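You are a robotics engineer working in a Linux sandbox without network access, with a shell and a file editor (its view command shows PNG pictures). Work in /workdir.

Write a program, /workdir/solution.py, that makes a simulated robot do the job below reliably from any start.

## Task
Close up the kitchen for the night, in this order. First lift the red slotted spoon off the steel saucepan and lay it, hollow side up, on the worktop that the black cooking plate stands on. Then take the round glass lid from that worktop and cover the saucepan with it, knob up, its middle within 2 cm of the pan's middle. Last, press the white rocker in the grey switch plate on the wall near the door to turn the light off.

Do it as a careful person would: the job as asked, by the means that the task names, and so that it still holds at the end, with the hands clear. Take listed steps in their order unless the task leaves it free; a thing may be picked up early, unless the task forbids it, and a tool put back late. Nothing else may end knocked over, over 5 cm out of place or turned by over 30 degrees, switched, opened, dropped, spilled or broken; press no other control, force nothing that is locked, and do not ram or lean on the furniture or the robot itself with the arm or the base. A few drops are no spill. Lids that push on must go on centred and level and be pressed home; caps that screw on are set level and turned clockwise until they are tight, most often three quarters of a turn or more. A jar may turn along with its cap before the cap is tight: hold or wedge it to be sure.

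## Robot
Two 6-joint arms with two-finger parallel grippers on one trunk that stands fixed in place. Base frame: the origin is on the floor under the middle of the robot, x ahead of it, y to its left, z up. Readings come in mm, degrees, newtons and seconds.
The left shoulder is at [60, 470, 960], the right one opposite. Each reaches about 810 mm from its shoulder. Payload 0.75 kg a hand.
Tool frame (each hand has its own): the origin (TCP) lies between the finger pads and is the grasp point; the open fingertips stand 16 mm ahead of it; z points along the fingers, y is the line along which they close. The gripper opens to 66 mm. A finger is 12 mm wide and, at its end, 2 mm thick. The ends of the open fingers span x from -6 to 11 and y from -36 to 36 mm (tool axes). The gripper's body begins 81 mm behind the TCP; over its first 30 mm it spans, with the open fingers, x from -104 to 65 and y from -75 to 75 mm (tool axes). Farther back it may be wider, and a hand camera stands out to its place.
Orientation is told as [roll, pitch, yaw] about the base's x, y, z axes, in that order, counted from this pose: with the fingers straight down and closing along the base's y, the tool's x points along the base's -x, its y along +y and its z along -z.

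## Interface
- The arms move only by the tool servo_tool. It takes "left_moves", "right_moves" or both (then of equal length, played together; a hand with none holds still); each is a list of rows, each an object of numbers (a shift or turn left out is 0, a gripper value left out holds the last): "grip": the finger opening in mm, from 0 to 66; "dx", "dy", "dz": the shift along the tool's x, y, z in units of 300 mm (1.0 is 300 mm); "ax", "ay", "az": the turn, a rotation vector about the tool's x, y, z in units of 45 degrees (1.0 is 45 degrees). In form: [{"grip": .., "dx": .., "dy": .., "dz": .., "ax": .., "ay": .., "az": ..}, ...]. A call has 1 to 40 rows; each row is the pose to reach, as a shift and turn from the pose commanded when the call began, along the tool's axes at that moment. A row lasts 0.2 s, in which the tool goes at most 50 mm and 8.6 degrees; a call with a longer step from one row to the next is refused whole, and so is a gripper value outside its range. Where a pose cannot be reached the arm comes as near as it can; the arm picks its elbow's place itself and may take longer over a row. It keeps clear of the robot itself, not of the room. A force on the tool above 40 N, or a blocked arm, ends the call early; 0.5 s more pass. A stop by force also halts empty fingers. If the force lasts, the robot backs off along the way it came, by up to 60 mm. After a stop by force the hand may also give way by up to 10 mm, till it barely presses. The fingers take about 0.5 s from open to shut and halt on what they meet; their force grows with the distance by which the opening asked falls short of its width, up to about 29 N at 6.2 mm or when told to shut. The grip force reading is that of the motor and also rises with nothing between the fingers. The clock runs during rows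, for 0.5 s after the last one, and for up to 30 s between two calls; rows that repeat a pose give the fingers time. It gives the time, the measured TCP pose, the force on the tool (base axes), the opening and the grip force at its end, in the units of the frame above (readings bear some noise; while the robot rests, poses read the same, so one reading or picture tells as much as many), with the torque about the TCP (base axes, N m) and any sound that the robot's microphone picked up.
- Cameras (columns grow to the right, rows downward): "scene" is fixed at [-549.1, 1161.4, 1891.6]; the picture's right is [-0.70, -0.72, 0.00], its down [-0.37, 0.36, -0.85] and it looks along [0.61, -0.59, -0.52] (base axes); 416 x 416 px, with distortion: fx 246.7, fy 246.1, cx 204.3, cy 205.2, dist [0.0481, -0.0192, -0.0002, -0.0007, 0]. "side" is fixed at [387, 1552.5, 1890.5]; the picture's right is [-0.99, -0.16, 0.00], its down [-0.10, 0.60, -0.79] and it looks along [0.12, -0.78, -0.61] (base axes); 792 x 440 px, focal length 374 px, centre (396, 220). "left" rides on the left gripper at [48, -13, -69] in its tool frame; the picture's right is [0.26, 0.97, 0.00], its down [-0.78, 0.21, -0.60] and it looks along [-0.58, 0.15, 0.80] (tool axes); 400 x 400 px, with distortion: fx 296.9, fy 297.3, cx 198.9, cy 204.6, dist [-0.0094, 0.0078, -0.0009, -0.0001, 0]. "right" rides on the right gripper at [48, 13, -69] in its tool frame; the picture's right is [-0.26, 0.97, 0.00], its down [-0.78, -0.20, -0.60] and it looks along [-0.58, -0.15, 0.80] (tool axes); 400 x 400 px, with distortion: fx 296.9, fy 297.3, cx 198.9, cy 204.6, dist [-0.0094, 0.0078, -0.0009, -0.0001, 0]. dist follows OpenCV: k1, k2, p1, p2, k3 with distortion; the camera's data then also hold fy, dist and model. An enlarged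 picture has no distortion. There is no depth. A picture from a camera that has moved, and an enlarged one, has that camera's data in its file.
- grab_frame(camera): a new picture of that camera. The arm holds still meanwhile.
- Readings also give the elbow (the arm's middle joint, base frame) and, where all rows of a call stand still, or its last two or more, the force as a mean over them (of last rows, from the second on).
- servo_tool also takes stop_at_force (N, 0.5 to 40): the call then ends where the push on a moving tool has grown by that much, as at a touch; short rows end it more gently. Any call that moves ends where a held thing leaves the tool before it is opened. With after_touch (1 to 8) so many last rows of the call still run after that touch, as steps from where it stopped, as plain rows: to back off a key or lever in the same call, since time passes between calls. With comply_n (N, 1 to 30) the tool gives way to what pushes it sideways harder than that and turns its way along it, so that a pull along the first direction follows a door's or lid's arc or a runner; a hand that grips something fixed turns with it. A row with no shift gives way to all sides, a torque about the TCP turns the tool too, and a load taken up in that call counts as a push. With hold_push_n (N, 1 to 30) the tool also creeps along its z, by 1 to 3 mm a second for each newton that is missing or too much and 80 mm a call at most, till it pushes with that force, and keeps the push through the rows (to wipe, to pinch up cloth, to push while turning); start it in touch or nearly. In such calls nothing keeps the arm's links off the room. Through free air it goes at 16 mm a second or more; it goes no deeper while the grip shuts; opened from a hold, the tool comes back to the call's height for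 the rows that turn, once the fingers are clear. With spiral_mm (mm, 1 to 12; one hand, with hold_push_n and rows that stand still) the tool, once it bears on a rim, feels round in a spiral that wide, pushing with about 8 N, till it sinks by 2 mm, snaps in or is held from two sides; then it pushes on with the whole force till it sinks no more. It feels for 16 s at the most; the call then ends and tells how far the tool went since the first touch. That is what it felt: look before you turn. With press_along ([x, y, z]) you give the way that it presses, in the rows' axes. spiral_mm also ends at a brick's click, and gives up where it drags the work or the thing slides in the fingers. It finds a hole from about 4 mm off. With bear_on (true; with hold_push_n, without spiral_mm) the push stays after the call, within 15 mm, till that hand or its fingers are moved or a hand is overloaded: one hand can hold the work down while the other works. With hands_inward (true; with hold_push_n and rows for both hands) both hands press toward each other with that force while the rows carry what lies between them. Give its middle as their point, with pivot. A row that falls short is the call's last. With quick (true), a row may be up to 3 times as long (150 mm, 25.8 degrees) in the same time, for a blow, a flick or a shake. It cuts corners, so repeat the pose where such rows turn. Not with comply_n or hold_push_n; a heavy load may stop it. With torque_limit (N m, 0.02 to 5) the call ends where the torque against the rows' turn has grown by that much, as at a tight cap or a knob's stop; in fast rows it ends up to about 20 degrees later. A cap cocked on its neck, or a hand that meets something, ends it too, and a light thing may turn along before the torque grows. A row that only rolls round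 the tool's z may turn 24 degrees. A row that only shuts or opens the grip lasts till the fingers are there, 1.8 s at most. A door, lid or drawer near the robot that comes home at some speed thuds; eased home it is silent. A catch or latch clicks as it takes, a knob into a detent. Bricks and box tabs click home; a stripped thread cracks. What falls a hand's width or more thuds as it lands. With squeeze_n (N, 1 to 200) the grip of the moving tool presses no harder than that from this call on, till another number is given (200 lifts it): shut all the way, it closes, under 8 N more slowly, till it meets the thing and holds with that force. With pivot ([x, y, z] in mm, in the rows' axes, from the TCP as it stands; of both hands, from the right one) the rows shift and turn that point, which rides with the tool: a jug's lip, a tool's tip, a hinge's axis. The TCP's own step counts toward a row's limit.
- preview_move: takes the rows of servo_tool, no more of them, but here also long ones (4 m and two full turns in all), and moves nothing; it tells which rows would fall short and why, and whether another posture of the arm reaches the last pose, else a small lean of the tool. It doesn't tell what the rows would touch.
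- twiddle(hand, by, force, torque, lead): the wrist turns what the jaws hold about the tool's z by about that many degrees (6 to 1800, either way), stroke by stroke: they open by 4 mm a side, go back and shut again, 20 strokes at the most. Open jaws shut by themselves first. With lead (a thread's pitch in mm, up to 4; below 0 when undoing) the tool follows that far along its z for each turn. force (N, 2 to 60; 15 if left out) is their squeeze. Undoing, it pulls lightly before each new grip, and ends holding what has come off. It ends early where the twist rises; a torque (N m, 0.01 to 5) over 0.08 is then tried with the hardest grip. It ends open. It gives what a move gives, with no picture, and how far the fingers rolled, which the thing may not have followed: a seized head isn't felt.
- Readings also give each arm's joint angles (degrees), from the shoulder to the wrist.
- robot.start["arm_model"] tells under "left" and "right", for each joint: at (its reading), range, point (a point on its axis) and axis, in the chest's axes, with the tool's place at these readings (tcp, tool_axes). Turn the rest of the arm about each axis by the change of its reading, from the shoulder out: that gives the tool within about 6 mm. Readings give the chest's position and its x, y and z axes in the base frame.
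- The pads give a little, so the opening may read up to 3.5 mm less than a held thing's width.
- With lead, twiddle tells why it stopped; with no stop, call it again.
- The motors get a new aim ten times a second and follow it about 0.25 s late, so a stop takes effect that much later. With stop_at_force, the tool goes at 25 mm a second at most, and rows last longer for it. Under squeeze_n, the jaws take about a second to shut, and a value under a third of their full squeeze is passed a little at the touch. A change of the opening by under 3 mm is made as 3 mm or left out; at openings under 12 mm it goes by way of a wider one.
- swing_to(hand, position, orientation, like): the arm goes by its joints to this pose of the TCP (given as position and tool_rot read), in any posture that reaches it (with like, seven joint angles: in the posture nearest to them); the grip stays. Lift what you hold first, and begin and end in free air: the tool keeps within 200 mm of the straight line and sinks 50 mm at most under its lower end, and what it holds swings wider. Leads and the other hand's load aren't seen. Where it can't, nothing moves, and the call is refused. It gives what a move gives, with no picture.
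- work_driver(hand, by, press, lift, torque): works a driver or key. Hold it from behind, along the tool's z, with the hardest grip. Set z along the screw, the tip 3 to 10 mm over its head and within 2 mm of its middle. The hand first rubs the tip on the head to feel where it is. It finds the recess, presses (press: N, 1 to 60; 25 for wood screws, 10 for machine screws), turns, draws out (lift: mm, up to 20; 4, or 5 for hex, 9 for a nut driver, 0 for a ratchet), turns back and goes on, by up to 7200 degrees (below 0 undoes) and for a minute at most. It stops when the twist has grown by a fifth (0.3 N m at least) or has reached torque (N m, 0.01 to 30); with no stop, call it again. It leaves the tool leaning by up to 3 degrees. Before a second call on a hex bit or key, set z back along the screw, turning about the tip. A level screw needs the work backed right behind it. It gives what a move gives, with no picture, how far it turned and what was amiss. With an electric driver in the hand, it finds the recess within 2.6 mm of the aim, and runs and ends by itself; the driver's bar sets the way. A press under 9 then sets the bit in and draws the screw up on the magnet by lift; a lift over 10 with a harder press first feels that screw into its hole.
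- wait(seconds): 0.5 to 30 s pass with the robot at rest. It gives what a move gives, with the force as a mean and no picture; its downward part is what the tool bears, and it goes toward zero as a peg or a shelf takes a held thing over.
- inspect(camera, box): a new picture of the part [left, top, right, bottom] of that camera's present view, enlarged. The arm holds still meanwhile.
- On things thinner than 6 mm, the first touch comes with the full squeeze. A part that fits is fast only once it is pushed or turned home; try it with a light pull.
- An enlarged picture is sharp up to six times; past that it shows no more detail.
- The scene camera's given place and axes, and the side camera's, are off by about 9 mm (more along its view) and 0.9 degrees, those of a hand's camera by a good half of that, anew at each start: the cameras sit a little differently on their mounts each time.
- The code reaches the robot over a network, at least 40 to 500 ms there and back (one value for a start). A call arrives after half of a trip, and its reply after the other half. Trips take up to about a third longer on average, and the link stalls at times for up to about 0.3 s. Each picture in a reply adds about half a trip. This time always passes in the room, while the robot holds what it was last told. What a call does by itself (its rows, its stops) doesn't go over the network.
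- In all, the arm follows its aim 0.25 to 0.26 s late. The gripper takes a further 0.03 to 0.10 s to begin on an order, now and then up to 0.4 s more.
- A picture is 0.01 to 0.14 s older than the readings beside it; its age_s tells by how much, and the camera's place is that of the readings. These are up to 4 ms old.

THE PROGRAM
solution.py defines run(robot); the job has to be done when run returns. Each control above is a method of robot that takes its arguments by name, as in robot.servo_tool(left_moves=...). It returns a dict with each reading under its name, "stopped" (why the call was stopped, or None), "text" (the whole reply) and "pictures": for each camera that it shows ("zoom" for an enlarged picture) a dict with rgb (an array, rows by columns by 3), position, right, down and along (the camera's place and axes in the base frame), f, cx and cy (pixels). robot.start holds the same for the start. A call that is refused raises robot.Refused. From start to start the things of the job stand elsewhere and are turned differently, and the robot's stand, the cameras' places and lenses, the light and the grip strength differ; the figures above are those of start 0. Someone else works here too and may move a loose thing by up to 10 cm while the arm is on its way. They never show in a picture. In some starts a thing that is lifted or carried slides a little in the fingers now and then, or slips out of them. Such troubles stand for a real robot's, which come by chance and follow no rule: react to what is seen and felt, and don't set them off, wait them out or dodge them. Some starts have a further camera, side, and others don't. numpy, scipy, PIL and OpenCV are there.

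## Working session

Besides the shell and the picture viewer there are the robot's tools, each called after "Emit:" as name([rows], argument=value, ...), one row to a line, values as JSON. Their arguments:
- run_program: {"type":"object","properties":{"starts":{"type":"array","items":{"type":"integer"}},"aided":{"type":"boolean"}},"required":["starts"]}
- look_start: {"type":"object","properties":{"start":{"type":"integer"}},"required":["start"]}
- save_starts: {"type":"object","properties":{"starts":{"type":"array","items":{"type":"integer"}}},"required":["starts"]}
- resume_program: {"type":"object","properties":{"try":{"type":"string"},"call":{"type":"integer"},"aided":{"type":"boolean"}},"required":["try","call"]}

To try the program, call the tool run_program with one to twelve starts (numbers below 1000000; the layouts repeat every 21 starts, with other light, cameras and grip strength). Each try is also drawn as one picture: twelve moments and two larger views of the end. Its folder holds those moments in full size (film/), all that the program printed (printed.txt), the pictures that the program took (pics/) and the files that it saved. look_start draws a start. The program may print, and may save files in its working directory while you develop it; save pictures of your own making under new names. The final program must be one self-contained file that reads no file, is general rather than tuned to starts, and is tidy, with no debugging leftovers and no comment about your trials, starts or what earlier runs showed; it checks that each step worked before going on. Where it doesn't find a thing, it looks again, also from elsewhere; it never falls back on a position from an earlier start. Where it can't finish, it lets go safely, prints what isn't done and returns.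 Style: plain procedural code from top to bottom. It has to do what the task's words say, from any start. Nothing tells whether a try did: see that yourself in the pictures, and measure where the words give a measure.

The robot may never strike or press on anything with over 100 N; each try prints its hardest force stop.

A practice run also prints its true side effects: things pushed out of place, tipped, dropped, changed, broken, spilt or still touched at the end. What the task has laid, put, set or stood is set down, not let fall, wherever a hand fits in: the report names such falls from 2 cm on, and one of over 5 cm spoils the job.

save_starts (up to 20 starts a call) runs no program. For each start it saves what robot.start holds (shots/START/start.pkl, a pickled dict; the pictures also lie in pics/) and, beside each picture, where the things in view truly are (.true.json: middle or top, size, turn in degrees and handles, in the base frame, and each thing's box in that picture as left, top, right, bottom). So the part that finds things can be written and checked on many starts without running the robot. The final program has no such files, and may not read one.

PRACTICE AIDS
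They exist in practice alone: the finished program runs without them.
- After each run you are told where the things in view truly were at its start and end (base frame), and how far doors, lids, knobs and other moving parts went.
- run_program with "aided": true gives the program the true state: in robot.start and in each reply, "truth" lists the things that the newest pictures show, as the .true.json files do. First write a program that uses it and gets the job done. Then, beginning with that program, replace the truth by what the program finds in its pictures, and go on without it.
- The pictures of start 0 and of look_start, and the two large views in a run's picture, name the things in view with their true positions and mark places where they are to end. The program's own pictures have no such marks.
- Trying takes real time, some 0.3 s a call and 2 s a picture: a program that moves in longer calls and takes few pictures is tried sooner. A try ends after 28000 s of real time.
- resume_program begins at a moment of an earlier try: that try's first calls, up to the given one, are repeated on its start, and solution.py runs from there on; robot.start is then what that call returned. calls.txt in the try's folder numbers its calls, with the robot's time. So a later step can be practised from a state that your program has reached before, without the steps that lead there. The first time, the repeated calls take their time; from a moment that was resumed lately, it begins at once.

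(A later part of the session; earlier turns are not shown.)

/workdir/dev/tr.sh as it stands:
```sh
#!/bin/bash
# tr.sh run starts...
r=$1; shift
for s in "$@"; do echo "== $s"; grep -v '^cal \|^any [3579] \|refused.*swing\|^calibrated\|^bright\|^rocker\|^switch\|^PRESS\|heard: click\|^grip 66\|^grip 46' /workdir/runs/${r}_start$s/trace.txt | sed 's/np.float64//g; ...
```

View /tmp/m.png

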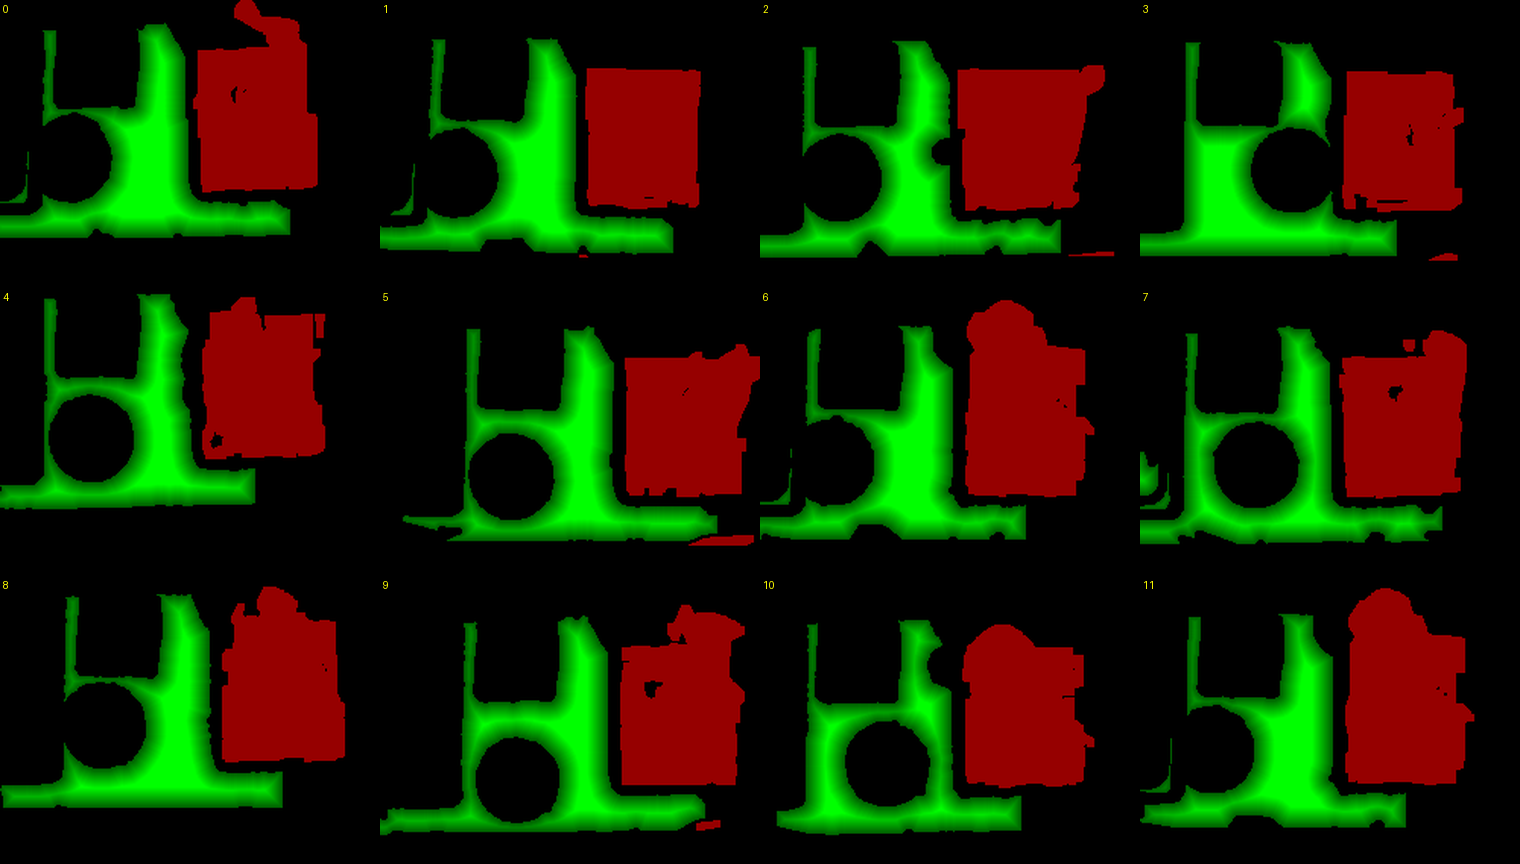

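Emit:
run_program(starts=[7,8,10,11,12,13,14], aided=true)

```text
start 7: the program ran to its end; ended at 197 s after 80 calls; force stops 0; side effects: none; picture: runs/021_start7/film.png
truly, at the start (base frame, mm): slotted spoon middle [551.0, 539.0, 1078.0], turned 151.0 degrees; right sink unit worktop top [588.0, 678.0, 910.0], turned -90.0 degrees; saucepan lid middle [512.0, 773.0, 939.0], turned 101.0 degrees; saucepan middle [561.0, 473.0, 1024.0], turned -69.0 degrees; light switch rocker middle [0.0, -635.0, 1243.0], turned to 7.0 degrees (shut -7.0, open 7.0); induction plate heat dial middle [397.0, 420.0, 947.0], turned to 210.0 degrees (shut 210.0, open 0.0); induction plate middle [573.0, 500.0, 942.0], turned -90.0 degrees
truly, at the end (base frame, mm): slotted spoon middle [378.0, 844.0, 922.0], turned 73.0 degrees; right sink unit worktop top [588.0, 678.0, 910.0], turned -90.0 degrees; saucepan lid middle [530.0, 551.0, 1090.0], turned 73.0 degrees; saucepan middle [561.0, 473.0, 1024.0], turned -69.0 degrees; light switch rocker middle [0.0, -635.0, 1243.0], turned to 7.0 degrees (shut -7.0, open 7.0); induction plate heat dial middle [397.0, 420.0, 947.0], turned to 210.0 degrees (shut 210.0, open 0.0); induction plate middle [573.0, 500.0, 942.0], turned -90.0 degrees
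truly, parts that move: light switch rocker turns from -7 (shut) to 7 (open) degrees: 7 at the start, 7 to 7 on the way, 7 at the end; induction plate heat dial turns from 210 (shut) to 0 (open) degrees: 210 at the start, 210 to 210 on the way, 210 at the end; top sink unit drawer slides from 0 (shut) to 475 (open) mm: 0 at the start, 0 to 0 on the way, 0 at the end; second sink unit drawer slides from 0 (shut) to 475 (open) mm: 0 at the start, 0 to 0 on the way, 0 at the end
Done: the spoon lies on the worktop, the lid is on the pan and the light is off.

start 8: the program ran to its end; ended at 71 s after 24 calls; force stops 0; side effects: none; picture: runs/021_start8/film.png
truly, at the start (base frame, mm): slotted spoon middle [690.0, 544.0, 1078.0], turned 149.0 degrees; right sink unit worktop top [688.0, 678.0, 910.0], turned -90.0 degrees; saucepan lid middle [565.0, 934.0, 939.0], turned -5.0 degrees; saucepan middle [697.0, 477.0, 1024.0], turned -71.0 degrees; light switch rocker middle [100.0, -635.0, 1243.0], turned to 7.0 degrees (shut -7.0, open 7.0); induction plate heat dial middle [497.0, 420.0, 947.0], turned to 210.0 degrees (shut 210.0, open 0.0); induction plate middle [673.0, 500.0, 942.0], turned -90.0 degrees
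truly, at the end (base frame, mm): slotted spoon middle [705.0, 558.0, 1078.0], turned 141.0 degrees; right sink unit worktop top [688.0, 678.0, 910.0], turned -90.0 degrees; saucepan lid middle [565.0, 934.0, 939.0], turned -5.0 degrees; saucepan middle [697.0, 477.0, 1024.0], turned -71.0 degrees; light switch rocker middle [100.0, -635.0, 1243.0], turned to 7.0 degrees (shut -7.0, open 7.0); induction plate middle [673.0, 500.0, 942.0], turned -90.0 degrees; induction plate heat dial middle [497.0, 420.0, 947.0], turned to 210.0 degrees (shut 210.0, open 0.0); induction plate cord middle [926.0, 669.0, 945.0]; induction plate plug middle [979.0, 700.0, 1080.0], turned -90.0 degrees; top sink unit drawer middle [625.0, 621.0, 787.0], slid to 0.0 (shut 0.0, open 475.0)
truly, parts that move: light switch rocker turns from -7 (shut) to 7 (open) degrees: 7 at the start, 7 to 7 on the way, 7 at the end; induction plate heat dial turns from 210 (shut) to 0 (open) degrees: 210 at the start, 210 to 210 on the way, 210 at the end; top sink unit drawer slides from 0 (shut) to 475 (open) mm: 0 at the start, 0 to 0 on the way, 0 at the end
Not done: laying the spoon on the worktop, covering the pan, turning the light off. Reason: the spoon lies where the hand cannot take it.

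start 10: the program ran to its end; ended at 174 s after 66 calls; force stops 2, the hardest at 40 N; side effects: none; picture: runs/021_start10/film.png
truly, at the start (base frame, mm): slotted spoon middle [565.0, 380.0, 1078.0], turned -5.0 degrees; right sink unit worktop top [588.0, 628.0, 910.0], turned -90.0 degrees; saucepan lid middle [389.0, 942.0, 939.0], turned -77.0 degrees; saucepan middle [529.0, 437.0, 1024.0], turned 135.0 degrees; light switch rocker middle [0.0, -685.0, 1243.0], turned to 7.0 degrees (shut -7.0, open 7.0); induction plate heat dial middle [397.0, 370.0, 947.0], turned to 210.0 degrees (shut 210.0, open 0.0); induction plate middle [573.0, 450.0, 942.0], turned -90.0 degrees; top sink unit drawer middle [525.0, 571.0, 787.0], slid to 0.0 (shut 0.0, open 475.0)
truly, at the end (base frame, mm): slotted spoon middle [501.0, 693.0, 922.0], turned -1.0 degrees; right sink unit worktop top [588.0, 628.0, 910.0], turned -90.0 degrees; saucepan lid middle [587.0, 379.0, 1090.0], turned -141.0 degrees; saucepan middle [529.0, 437.0, 1024.0], turned 135.0 degrees; light switch rocker middle [0.0, -685.0, 1243.0], turned to 7.0 degrees (shut -7.0, open 7.0); induction plate middle [573.0, 450.0, 942.0], turned -90.0 degrees; induction plate heat dial middle [397.0, 370.0, 947.0], turned to 210.0 degrees (shut 210.0, open 0.0)
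truly, parts that move: light switch rocker turns from -7 (shut) to 7 (open) degrees: 7 at the start, 7 to 7 on the way, 7 at the end; induction plate heat dial turns from 210 (shut) to 0 (open) degrees: 210 at the start, 210 to 210 on the way, 210 at the end; top sink unit drawer slides from 0 (shut) to 475 (open) mm: 0 at the start, 0 to 0 on the way, 0 at the end; second sink unit drawer slides from 0 (shut) to 475 (open) mm: 0 at the start, 0 to 0 on the way, 0 at the end
Done: the spoon lies on the worktop, the lid is on the pan and the light is off.

start 11: the program ran to its end; ended at 182 s after 66 calls; force stops 0; side effects: none; picture: runs/021_start11/film.png
truly, at the start (base frame, mm): slotted spoon middle [609.0, 419.0, 1078.0], turned 49.0 degrees; right sink unit worktop top [588.0, 578.0, 910.0], turned -90.0 degrees; saucepan lid middle [392.0, 730.0, 939.0], turned 10.0 degrees; saucepan middle [543.0, 424.0, 1024.0], turned -171.0 degrees; light switch rocker middle [0.0, -735.0, 1243.0], turned to 7.0 degrees (shut -7.0, open 7.0); induction plate heat dial middle [397.0, 320.0, 947.0], turned to 210.0 degrees (shut 210.0, open 0.0); induction plate middle [573.0, 400.0, 942.0], turned -90.0 degrees; top sink unit drawer middle [525.0, 521.0, 787.0], slid to 0.0 (shut 0.0, open 475.0)
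truly, at the end (base frame, mm): slotted spoon middle [560.0, 768.0, 922.0], turned 103.0 degrees; right sink unit worktop top [588.0, 578.0, 910.0], turned -90.0 degrees; saucepan lid middle [626.0, 438.0, 1091.0], turned -31.0 degrees; saucepan middle [543.0, 424.0, 1024.0], turned -171.0 degrees; light switch rocker middle [0.0, -735.0, 1243.0], turned to 7.0 degrees (shut -7.0, open 7.0); induction plate middle [573.0, 400.0, 942.0], turned -90.0 degrees; induction plate heat dial middle [397.0, 320.0, 947.0], turned to 210.0 degrees (shut 210.0, open 0.0); induction plate plug middle [879.0, 600.0, 1080.0], turned -90.0 degrees
truly, parts that move: light switch rocker turns from -7 (shut) to 7 (open) degrees: 7 at the start, 7 to 7 on the way, 7 at the end; induction plate heat dial turns from 210 (shut) to 0 (open) degrees: 210 at the start, 210 to 210 on the way, 210 at the end; top sink unit drawer slides from 0 (shut) to 475 (open) mm: 0 at the start, 0 to 0 on the way, 0 at the end; second sink unit drawer slides from 0 (shut) to 475 (open) mm: 0 at the start, 0 to 0 on the way, 0 at the end
Done: the spoon lies on the worktop, the lid is on the pan and the light is off.

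start 12: the program ran to its end; ended at 166 s after 67 calls; force stops 1, the hardest at 40 N; side effects: none; picture: runs/021_start12/film.png
truly, at the start (base frame, mm): slotted spoon middle [616.0, 378.0, 1078.0], turned 68.0 degrees; right sink unit worktop top [588.0, 578.0, 910.0], turned -90.0 degrees; saucepan lid middle [528.0, 798.0, 939.0], turned -159.0 degrees; saucepan middle [551.0, 361.0, 1024.0], turned -152.0 degrees; light switch rocker middle [0.0, -735.0, 1243.0], turned to 7.0 degrees (shut -7.0, open 7.0); induction plate heat dial middle [397.0, 320.0, 947.0], turned to 210.0 degrees (shut 210.0, open 0.0); induction plate middle [573.0, 400.0, 942.0], turned -90.0 degrees; top sink unit drawer middle [525.0, 521.0, 787.0], slid to 0.0 (shut 0.0, open 475.0)
truly, at the end (base frame, mm): slotted spoon middle [611.0, 634.0, 922.0], turned 1.0 degrees; right sink unit worktop top [588.0, 578.0, 910.0], turned -90.0 degrees; saucepan lid middle [623.0, 399.0, 1090.0], turned 162.0 degrees; saucepan middle [550.0, 361.0, 1024.0], turned -152.0 degrees; light switch rocker middle [0.0, -735.0, 1243.0], turned to 7.0 degrees (shut -7.0, open 7.0); induction plate middle [573.0, 400.0, 942.0], turned -90.0 degrees; induction plate heat dial middle [397.0, 320.0, 947.0], turned to 210.0 degrees (shut 210.0, open 0.0); induction plate plug middle [879.0, 600.0, 1080.0], turned -90.0 degrees
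truly, parts that move: light switch rocker turns from -7 (shut) to 7 (open) degrees: 7 at the start, 7 to 7 on the way, 7 at the end; induction plate heat dial turns from 210 (shut) to 0 (open) degrees: 210 at the start, 210 to 210 on the way, 210 at the end; top sink unit drawer slides from 0 (shut) to 475 (open) mm: 0 at the start, 0 to 0 on the way, 0 at the end; second sink unit drawer slides from 0 (shut) to 475 (open) mm: 0 at the start, 0 to 0 on the way, 0 at the end
Done: the spoon lies on the worktop, the lid is on the pan and the light is off.

start 13: the program ran to its end; ended at 248 s after 89 calls; force stops 0; side effects: none; picture: runs/021_start13/film.png
truly, at the start (base frame, mm): slotted spoon middle [602.0, 438.0, 1078.0], turned 55.0 degrees; right sink unit worktop top [588.0, 678.0, 910.0], turned -90.0 degrees; saucepan lid middle [481.0, 874.0, 939.0], turned -71.0 degrees; saucepan middle [535.0, 435.0, 1024.0], turned -165.0 degrees; light switch rocker middle [0.0, -635.0, 1243.0], turned to 7.0 degrees (shut -7.0, open 7.0); induction plate heat dial middle [397.0, 420.0, 947.0], turned to 210.0 degrees (shut 210.0, open 0.0); induction plate middle [573.0, 500.0, 942.0], turned -90.0 degrees
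truly, at the end (base frame, mm): slotted spoon middle [628.0, 727.0, 922.0], turned 1.0 degrees; right sink unit worktop top [588.0, 678.0, 910.0], turned -90.0 degrees; saucepan lid middle [615.0, 457.0, 1090.0], turned -115.0 degrees; saucepan middle [535.0, 435.0, 1024.0], turned -165.0 degrees; light switch rocker middle [0.0, -635.0, 1243.0], turned to 7.0 degrees (shut -7.0, open 7.0); induction plate heat dial middle [397.0, 420.0, 947.0], turned to 210.0 degrees (shut 210.0, open 0.0); induction plate middle [573.0, 500.0, 942.0], turned -90.0 degrees; top sink unit drawer middle [525.0, 621.0, 787.0], slid to 0.0 (shut 0.0, open 475.0)
truly, parts that move: light switch rocker turns from -7 (shut) to 7 (open) degrees: 7 at the start, 7 to 7 on the way, 7 at the end; induction plate heat dial turns from 210 (shut) to 0 (open) degrees: 210 at the start, 210 to 210 on the way, 210 at the end; top sink unit drawer slides from 0 (shut) to 475 (open) mm: 0 at the start, 0 to 0 on the way, 0 at the end; second sink unit drawer slides from 0 (shut) to 475 (open) mm: 0 at the start, 0 to 0 on the way, 0 at the end
Done: the spoon lies on the worktop, the lid is on the pan and the light is off.

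start 14: the program ran to its end; ended at 190 s after 66 calls; force stops 2, the hardest at 40 N; side effects: none; picture: runs/021_start14/film.png
truly, at the start (base frame, mm): slotted spoon middle [603.0, 422.0, 1078.0], turned 75.0 degrees; right sink unit worktop top [588.0, 578.0, 910.0], turned -90.0 degrees; saucepan lid middle [531.0, 857.0, 939.0], turned -13.0 degrees; saucepan middle [541.0, 397.0, 1024.0], turned -145.0 degrees; light switch rocker middle [0.0, -735.0, 1243.0], turned to 7.0 degrees (shut -7.0, open 7.0); induction plate heat dial middle [397.0, 320.0, 947.0], turned to 210.0 degrees (shut 210.0, open 0.0); induction plate middle [573.0, 400.0, 942.0], turned -90.0 degrees; top sink unit drawer middle [525.0, 521.0, 787.0], slid to 0.0 (shut 0.0, open 475.0)
truly, at the end (base frame, mm): slotted spoon middle [504.0, 650.0, 922.0], turned 2.0 degrees; right sink unit worktop top [588.0, 578.0, 910.0], turned -90.0 degrees; saucepan lid middle [609.0, 445.0, 1090.0], turned -54.0 degrees; saucepan middle [541.0, 397.0, 1024.0], turned -145.0 degrees; light switch rocker middle [0.0, -735.0, 1243.0], turned to 7.0 degrees (shut -7.0, open 7.0); induction plate middle [573.0, 400.0, 942.0], turned -90.0 degrees; induction plate heat dial middle [397.0, 320.0, 947.0], turned to 210.0 degrees (shut 210.0, open 0.0); induction plate plug middle [879.0, 600.0, 1080.0], turned -90.0 degrees
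truly, parts that move: light switch rocker turns from -7 (shut) to 7 (open) degrees: 7 at the start, 7 to 7 on the way, 7 at the end; induction plate heat dial turns from 210 (shut) to 0 (open) degrees: 210 at the start, 210 to 210 on the way, 210 at the end; top sink unit drawer slides from 0 (shut) to 475 (open) mm: 0 at the start, 0 to 0 on the way, 0 at the end; second sink unit drawer slides from 0 (shut) to 475 (open) mm: 0 at the start, 0 to 0 on the way, 0 at the end; tap lever turns from 0 (shut) to 40 (open) degrees: 0 at the start, 0 to 0 on the way, 0 at the end
Done: the spoon lies on the worktop, the lid is on the pan and the light is off.
```

```bash
cd /workdir; W=190 dev/tr.sh 021 8
```

```text
== 8
world {'pan': (([ 665.5, 558.3, 1064.5]), -70), 'lid': (([557.5, 934. , 918.5]), 0), 'spoon': (([ 683.4, 547.7, 1075.6]), 149)} true [([ 670. , 555.5, 1064. ]), ([565., 934., 919.]), ([ 690.
choose spoon 9000 [ -6. 42. 0. 31. 4. 66. 135.] [ 721.9 521.5 1078.7] 0.0s
near 22 spoon 12 sc0.81 n167 [8 5 9] p[ 686. 546.8 1074.1] sl3.1 d [ 2.6 -0.8 -1.5] true [ 690. 544. 1073.]
choose spoon 1 None None 0.0s
choose spoon 9000 [-15. 42. 0. 39. 43. 61. -54.] [ 723.9 523.7 1076.6] 0.1s
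near 24 spoon 12 sc0.66 n86 [6 0 8] p[ 707.9 560.1 1071.8] sl10.5 d [21.9 13.2 -2.3] true [ 705. 558. 1073.]
choose spoon 1 None None 0.0s
choose spoon 9000 None None 0.2s
```

```bash
cd /workdir; cat src/00_head.py src/10_arm.py src/20_shapes.py
```

```text
"""Closes the kitchen for the night: spoon off the pan, lid on the pan, light off.

The left arm surveys the worktop with its hand camera, fits its own joint offsets to what it sees,
and moves the spoon and the lid. The right arm finds the wall switch and presses it.
Units are mm and degrees. A pose is a pair (position, rotation matrix).
"""
import math

import cv2
import numpy as np
from scipy.optimize import least_squares

UP = np.array([0.0, 0.0, 1.0])
DOWN = np.diag([-1.0, 1.0, -1.0])
WORKTOP = 910.0
PLATE_TOP = WORKTOP + 65
# Height of each thing's origin at rest: the pan's rim, the lid's band, the spoon's shaft on the pan.
REST = {'pan': PLATE_TOP + 89, 'lid': WORKTOP + 9, 'spoon': PLATE_TOP + 99.5}
LID_SEAT = 6.0
KNOB = np.array([0.0, 0.0, 43.0])


# ---------------------------------------------------------------- geometry

def turn(axis, deg):
    i, j = [(1, 2), (2, 0), (0, 1)]['xyz'.index(axis)]
    R = np.eye(3)
    R[i, i] = R[j, j] = math.cos(math.radians(deg))
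    R[j, i] = math.sin(math.radians(deg))
    R[i, j] = -R[j, i]
    return R


def spin(vector):
    return cv2.Rodrigues(np.radians(np.array(vector, float)))[0]


def turn_between(A, B):
    return np.degrees(cv2.Rodrigues(A.T @ B)[0][:, 0])


def unit(deg):
    return turn('z', deg)[:, 0]


def heading(vector):
    return math.degrees(math.atan2(vector[1], vector[0]))


def slant(R):
    return math.degrees(math.acos(np.clip(R[2, 2], -1, 1)))


def wrap(deg):
    return (deg + 180.0) % 360.0 - 180.0


def norm(vector):
    return np.linalg.norm(vector, axis=-1)


def within(pose, other):
    """The pose `other` in the frame of `pose`."""
    return pose[1].T @ (other[0] - pose[0]), pose[1].T @ other[1]


def shifted(pose, by):
    return pose[0] + by[:3], pose[1] @ spin(by[3:])


def hand_for(pose, held):
    """The hand's pose that brings a thing, held so in the tool frame, to `pose`."""
    R = pose[1] @ held[1].T
    return pose[0] - R @ held[0], R


def tool_frame(azimuth, tilt, roll=0):
    """Fingers leaning from straight down by `tilt` toward `azimuth`."""
    return turn('z', azimuth) @ turn('y', -tilt) @ DOWN @ turn('z', roll)


# ---------------------------------------------------------------- arm kinematics and motion

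HAND = np.array([[0.0, 0, 1], [0, 1, 0], [-1, 0, 0]])
# How far the joints trail their aim after a move down, after a move up, and just after a stop.
LAG = [[0.2, 1.7, 0, 0.8, 0.2, 0.5, 0.2], [-0.2, 0.3, 0, -0.1, -0.2, -0.3, -0.2], [0] * 7]


def make_arm(robot, side):
    start = robot.start
    model = start['arm_model'][side]
    points, at = np.array(model['point']), model['at']
    upper, fore = points[3] - points[1], points[5] - points[3]
    arm = dict(robot=robot, side=side, sign=model['axis'][0][2], range=np.array(model['range']),
               shoulder=points[1] + start['chest position'],
               upper=norm(upper), fore=norm(fore), hand=norm(model['tcp'] - points[5]),
               lean=math.degrees(math.atan2(upper[0], upper[2])) - at[1],
               bend=math.degrees(math.atan2(-fore[2], fore[0])) - at[1] - at[3],
               off=np.zeros(7), mount=np.zeros(6), lag=np.array(LAG), way=np.full(7, 2), load=None)
    note(arm, start)
    arm['aim'] = arm['q'].copy()
    roll, pitch, yaw = start[side + '_tool_rot']
    hand = np.array(start[side + '_position']), turn('z', yaw) @ turn('y', pitch) @ turn('x', roll) @ DOWN
    picture = start['pictures'][side]
    arm['eye'], arm['axes'] = within(hand, (np.array(picture['position']), axes_of(picture)))
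    return arm


def note(arm, reply):
    arm['q'] = np.array(reply[arm['side'] + '_joint angles'], float)
    arm['width'] = reply[arm['side'] + '_gripper_width']
    arm['force'] = np.array(reply[arm['side'] + '_ft_force'], float)
    arm['heard'] = str(reply.get('heard'))


def fk(arm, q):
    """The tool's position and rotation, the elbow and the wrist."""
    base = turn('z', arm['sign'] * q[0])
    elbow = arm['shoulder'] + arm['upper'] * (base @ turn('y', q[1] + arm['lean']))[:, 2]
    fore = base @ turn('y', q[1] + q[3] + arm['bend'])
    wrist = elbow + arm['fore'] * fore[:, 0]
    R = fore @ turn('x', arm['sign'] * q[4]) @ turn('y', q[5]) @ turn('x', arm['sign'] * q[6]) @ HAND
    return wrist + arm['hand'] * R[:, 2], R, elbow, wrist


def ik(arm, p, R, margin=1.5):
    """All elbow-up postures that reach a pose with this margin to the joints' limits."""
    wrist = p - arm['hand'] * R[:, 2] - arm['shoulder']
    a, b, d, found = arm['upper'], arm['fore'], norm(wrist), []
    if not 60 < d < a + b - 1:
        return found
    for back in (0, 1):
        azimuth = wrap(heading(wrist) + 180 * back)
        out = norm(wrist[:2]) * (1 - 2 * back)
        lean = math.atan2(out, wrist[2]) - math.acos((a * a + d * d - b * b) / (2 * a * d))
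        dip = math.degrees(math.atan2(a * math.cos(lean) - wrist[2], out - a * math.sin(lean)))
        M = (turn('z', azimuth) @ turn('y', dip)).T @ R @ HAND.T
        raised = math.degrees(lean) - arm['lean']
        for f in (1, -1):
            q = np.array([arm['sign'] * azimuth, raised, 0, wrap(dip - arm['bend'] - raised),
                          arm['sign'] * heading([-f * M[2, 0], f * M[1, 0]]),
                          f * math.degrees(math.acos(np.clip(M[0, 0], -1, 1))),
                          arm['sign'] * heading([f * M[0, 2], f * M[0, 1]])])
            read = q - arm['off']
            if np.delete((read >= arm['range'][:, 0] + margin) & (read <= arm['range'][:, 1] - margin), 2).all():
                found.append(q)
    return found


def joints(arm):
    return arm['q'] + arm['off']


def pose_of(arm):
    return fk(arm, joints(arm))[:2]


def nearest(arm, p, R, like, most=360):
    found = [q for q in ik(arm, p, R) if abs(q - like).max() < most]
    return min(found, key=lambda q: abs(q - like).max(), default=None)


def blend(arm, a, b, step=25.0):
    """Postures evenly between two."""
    count = math.ceil(max(1, norm(fk(arm, b)[0] - fk(arm, a)[0]) / step, abs(b - a).max() * 4 / step))
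    return [a + (b - a) * (k + 1) / count for k in range(count)]


def line(arm, q, p, R=None, step=10.0):
    """Postures that take the tool straight to a pose, or None."""
    start, A = fk(arm, q)[:2]
    twist = np.zeros(3) if R is None else turn_between(A, R)
    count = math.ceil(max(1, norm(p - start) / step, norm(twist) * 5 / step))
    path = []
    for share in np.arange(1, count + 1) / count:
        q = nearest(arm, start + (p - start) * share, A @ spin(twist * share), q, 30)
        if q is None:
            return None
        path.append(q)
    return path


def send(arm, aims, **options):
    """Plays joint aims as rows of servo_tool. Tells why the arm stopped early, if it did."""
    fine = []
    for last, aim in zip([arm['aim']] + aims, aims):
        for count in range(1, 200):
            part = [last + (aim - last) * k / count for k in range(count + 1)]
            ends = [fk(arm, q) for q in part]
            if all(norm(b[0] - a[0]) < 44 and norm(turn_between(a[1], b[1])) < 7.5 for a, b in zip(ends, ends[1:])):
                break
        fine += part[1:]
    while fine:
        rows, batch, fine = [], fine[:40], fine[40:]
        for aim in batch:
            shift, R = within(fk(arm, arm['aim']), fk(arm, aim))
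            values = np.r_[shift / 300, turn_between(np.eye(3), R) / 45]
            rows.append(dict(zip(('dx', 'dy', 'dz', 'ax', 'ay', 'az'), values.tolist())))
        reply = arm['robot'].servo_tool(**{arm['side'] + '_moves': rows}, **options)
        note(arm, reply)
        arm['aim'] = batch[-1]
        if reply['stopped'] or 'out of reach' in reply['text']:
            arm['aim'], arm['way'] = arm['q'].copy(), np.full(7, 2)
            return reply['stopped'] or 'out of reach'
    return None


def swing(arm, goal):
    """Goes to a posture by the joints, as is needed where the wrist passes over the shoulder.

    Where the robot finds no way for the whole move, a part of it is made first.
    """
    share = 1.0
    for _ in range(20):
        q = goal + (arm['q'] - goal) * (1 - share)
        p, R = fk(arm, q)[:2]
        M = R @ DOWN
        angles = [heading([M[2, 2], M[2, 1]]), -math.degrees(math.asin(M[2, 0])), heading(M[:, 0])]
        try:
            reply = arm['robot'].swing_to(hand=arm['side'], position=p.tolist(), orientation=angles, like=q.tolist())
        except arm['robot'].Refused:
            share *= 0.62
            continue
        note(arm, reply)
        arm['aim'], arm['way'] = q, np.full(7, 2)
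        if reply['stopped']:
            break
        if abs(arm['q'] - goal).max() < 4:
            return
        share = 1.0
    raise RuntimeError('the %s arm did not reach a posture' % arm['side'])


def follow(arm, path, learn=True, **options):
    """Moves through postures, aiming ahead by the lag that each joint has shown."""
    last, turned, lag, aims = arm['q'], arm['q'], arm['q'] - arm['aim'], []
    for q in path:
        q = q - arm['off']
        way = np.where(q - last > 0.1, 1, np.where(q - last < -0.1, 0, arm['way']))
        turned = np.where(way != arm['way'], last, turned)
        lag = np.where(way != arm['way'], arm['lag'][way, range(7)], lag)
        last = np.where(abs(q - last) > 0.1, q, last)
        arm['way'] = way
        aims.append(q - np.clip(lag, -5, 5))
    stopped = send(arm, aims, **options)
    if learn and not stopped:
        for j in np.flatnonzero(abs(arm['q'] - turned) > 1.0):
            arm['lag'][arm['way'][j], j] = arm['q'][j] - arm['aim'][j]
    return stopped


def go(arm, path, close=2.0):
    """Follows a path through free air and corrects its end."""
    stopped = follow(arm, path)
    for _ in range(2):
        if stopped or norm(pose_of(arm)[0] - fk(arm, path[-1])[0]) < close:
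            break
        stopped = follow(arm, path[-1:])
    return stopped


def grip(arm, width):
    rows = [{'grip': float(width)}] * 4
    note(arm, arm['robot'].servo_tool(**{arm['side'] + '_moves': rows}))


# ---------------------------------------------------------------- shapes

def ring(radius, z, stretch=1.0, x=0.0, slope=0.0, count=64):
    a = np.linspace(0, 2 * np.pi, count, endpoint=False)
    along = stretch * radius * np.cos(a)
    return np.c_[x + along, radius * np.sin(a), z + slope * along]


def rod(*sections):
    """A bar along x, from oval sections (x, z, half width, half height)."""
    a = np.linspace(0, 2 * np.pi, 12, endpoint=False)
    return np.vstack([np.c_[np.full(12, x), b * np.cos(a), z + c * np.sin(a)] for x, z, b, c in sections])


def block(xs, ys, zs):
    return np.stack(np.meshgrid(xs, ys, zs, indexing='ij'), -1).reshape(-1, 3).astype(float)


def finger(width, side, back):
    """One finger in the tool frame, from its tip to z = back."""
    k = 17.2 - back
    corners = [(5, 0, 17.2), (5, 1.8, 17.2), (5 + 0.31 * k, 0.077 * k, back), (5 + 0.21 * k, 1.8 + 0.414 * k, back)]
    return np.array([[2.7 + s * x, side * (width / 2 + 0.4 + y), z] for s in (1, -1) for x, y, z in corners])


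# A shape is a list of convex parts: its points, the channel that shows its outline, and whether
# that channel rises (1) or falls (-1) outward, or may do either (0).
BOWL = np.r_[ring(33, 7.1, 1.45, 111.7, 0.12, 32), ring(17, -2, 1.45, 111.7, 0.12, 16)] @ turn('x', -9).T
ROCKER = block([-22, 22], [-28.3, 28.3], [0])
SHAPES = {
    'pan': [(ring(88.4, 0), 'grey', 0), (ring(83, -5.5), 'grey', 0)],
    'handle': [(rod((110, -8, 10, 3), (170, -8, 11.4, 3)), 'grey', 0),
               (rod((170, -8, 11.4, 3), (250, 1, 13, 3)), 'grey', 0)],
    'lid': [(np.r_[ring(18.8, 38), ring(19.9, 43.9), ring(18.2, 46), ring(11, 48.5)], 'grey', 1),
            (np.r_[ring(88.7, -3), ring(89.9, 0.3)], 'grey', 0),
            (ring(79.2, 0), 'grey', 0)],
    'spoon': [(rod((-43, -0.6, 4.7, 3.9), (59, 2, 4.1, 3.9)), 'red', -1),
              (BOWL, 'red', -1),
              (rod((-163, -4.3, 7.5, 5), (-152, -4.3, 12, 7), (-134, -4.3, 13, 9), (-43.4, -1.1, 8.3, 6.2)), 'grey', 0)],
    'rocker': [(ROCKER, 'grey', -1)],
    'switch': [(ROCKER @ turn('x', 7).T, 'grey', 0), (block([-42.3, 42.3], [-42.3, 42.3], [-7.5]), 'grey', 0)],
}
# From the hand that holds it, the lid shows its knob from the side, its stem and the lower edge of its skirt.
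HELD_SHAPES = {'spoon': SHAPES['spoon'],
               'lid': [(np.r_[ring(18.1, 37.5), ring(20.3, 42), ring(20, 46.2), ring(11, 48.8)], 'grey', 1),
                       (np.r_[ring(11.5, 22.2), ring(8.8, 32)], 'grey', 1), SHAPES['lid'][1], (ring(79.2, -9), 'grey', -1)]}
```

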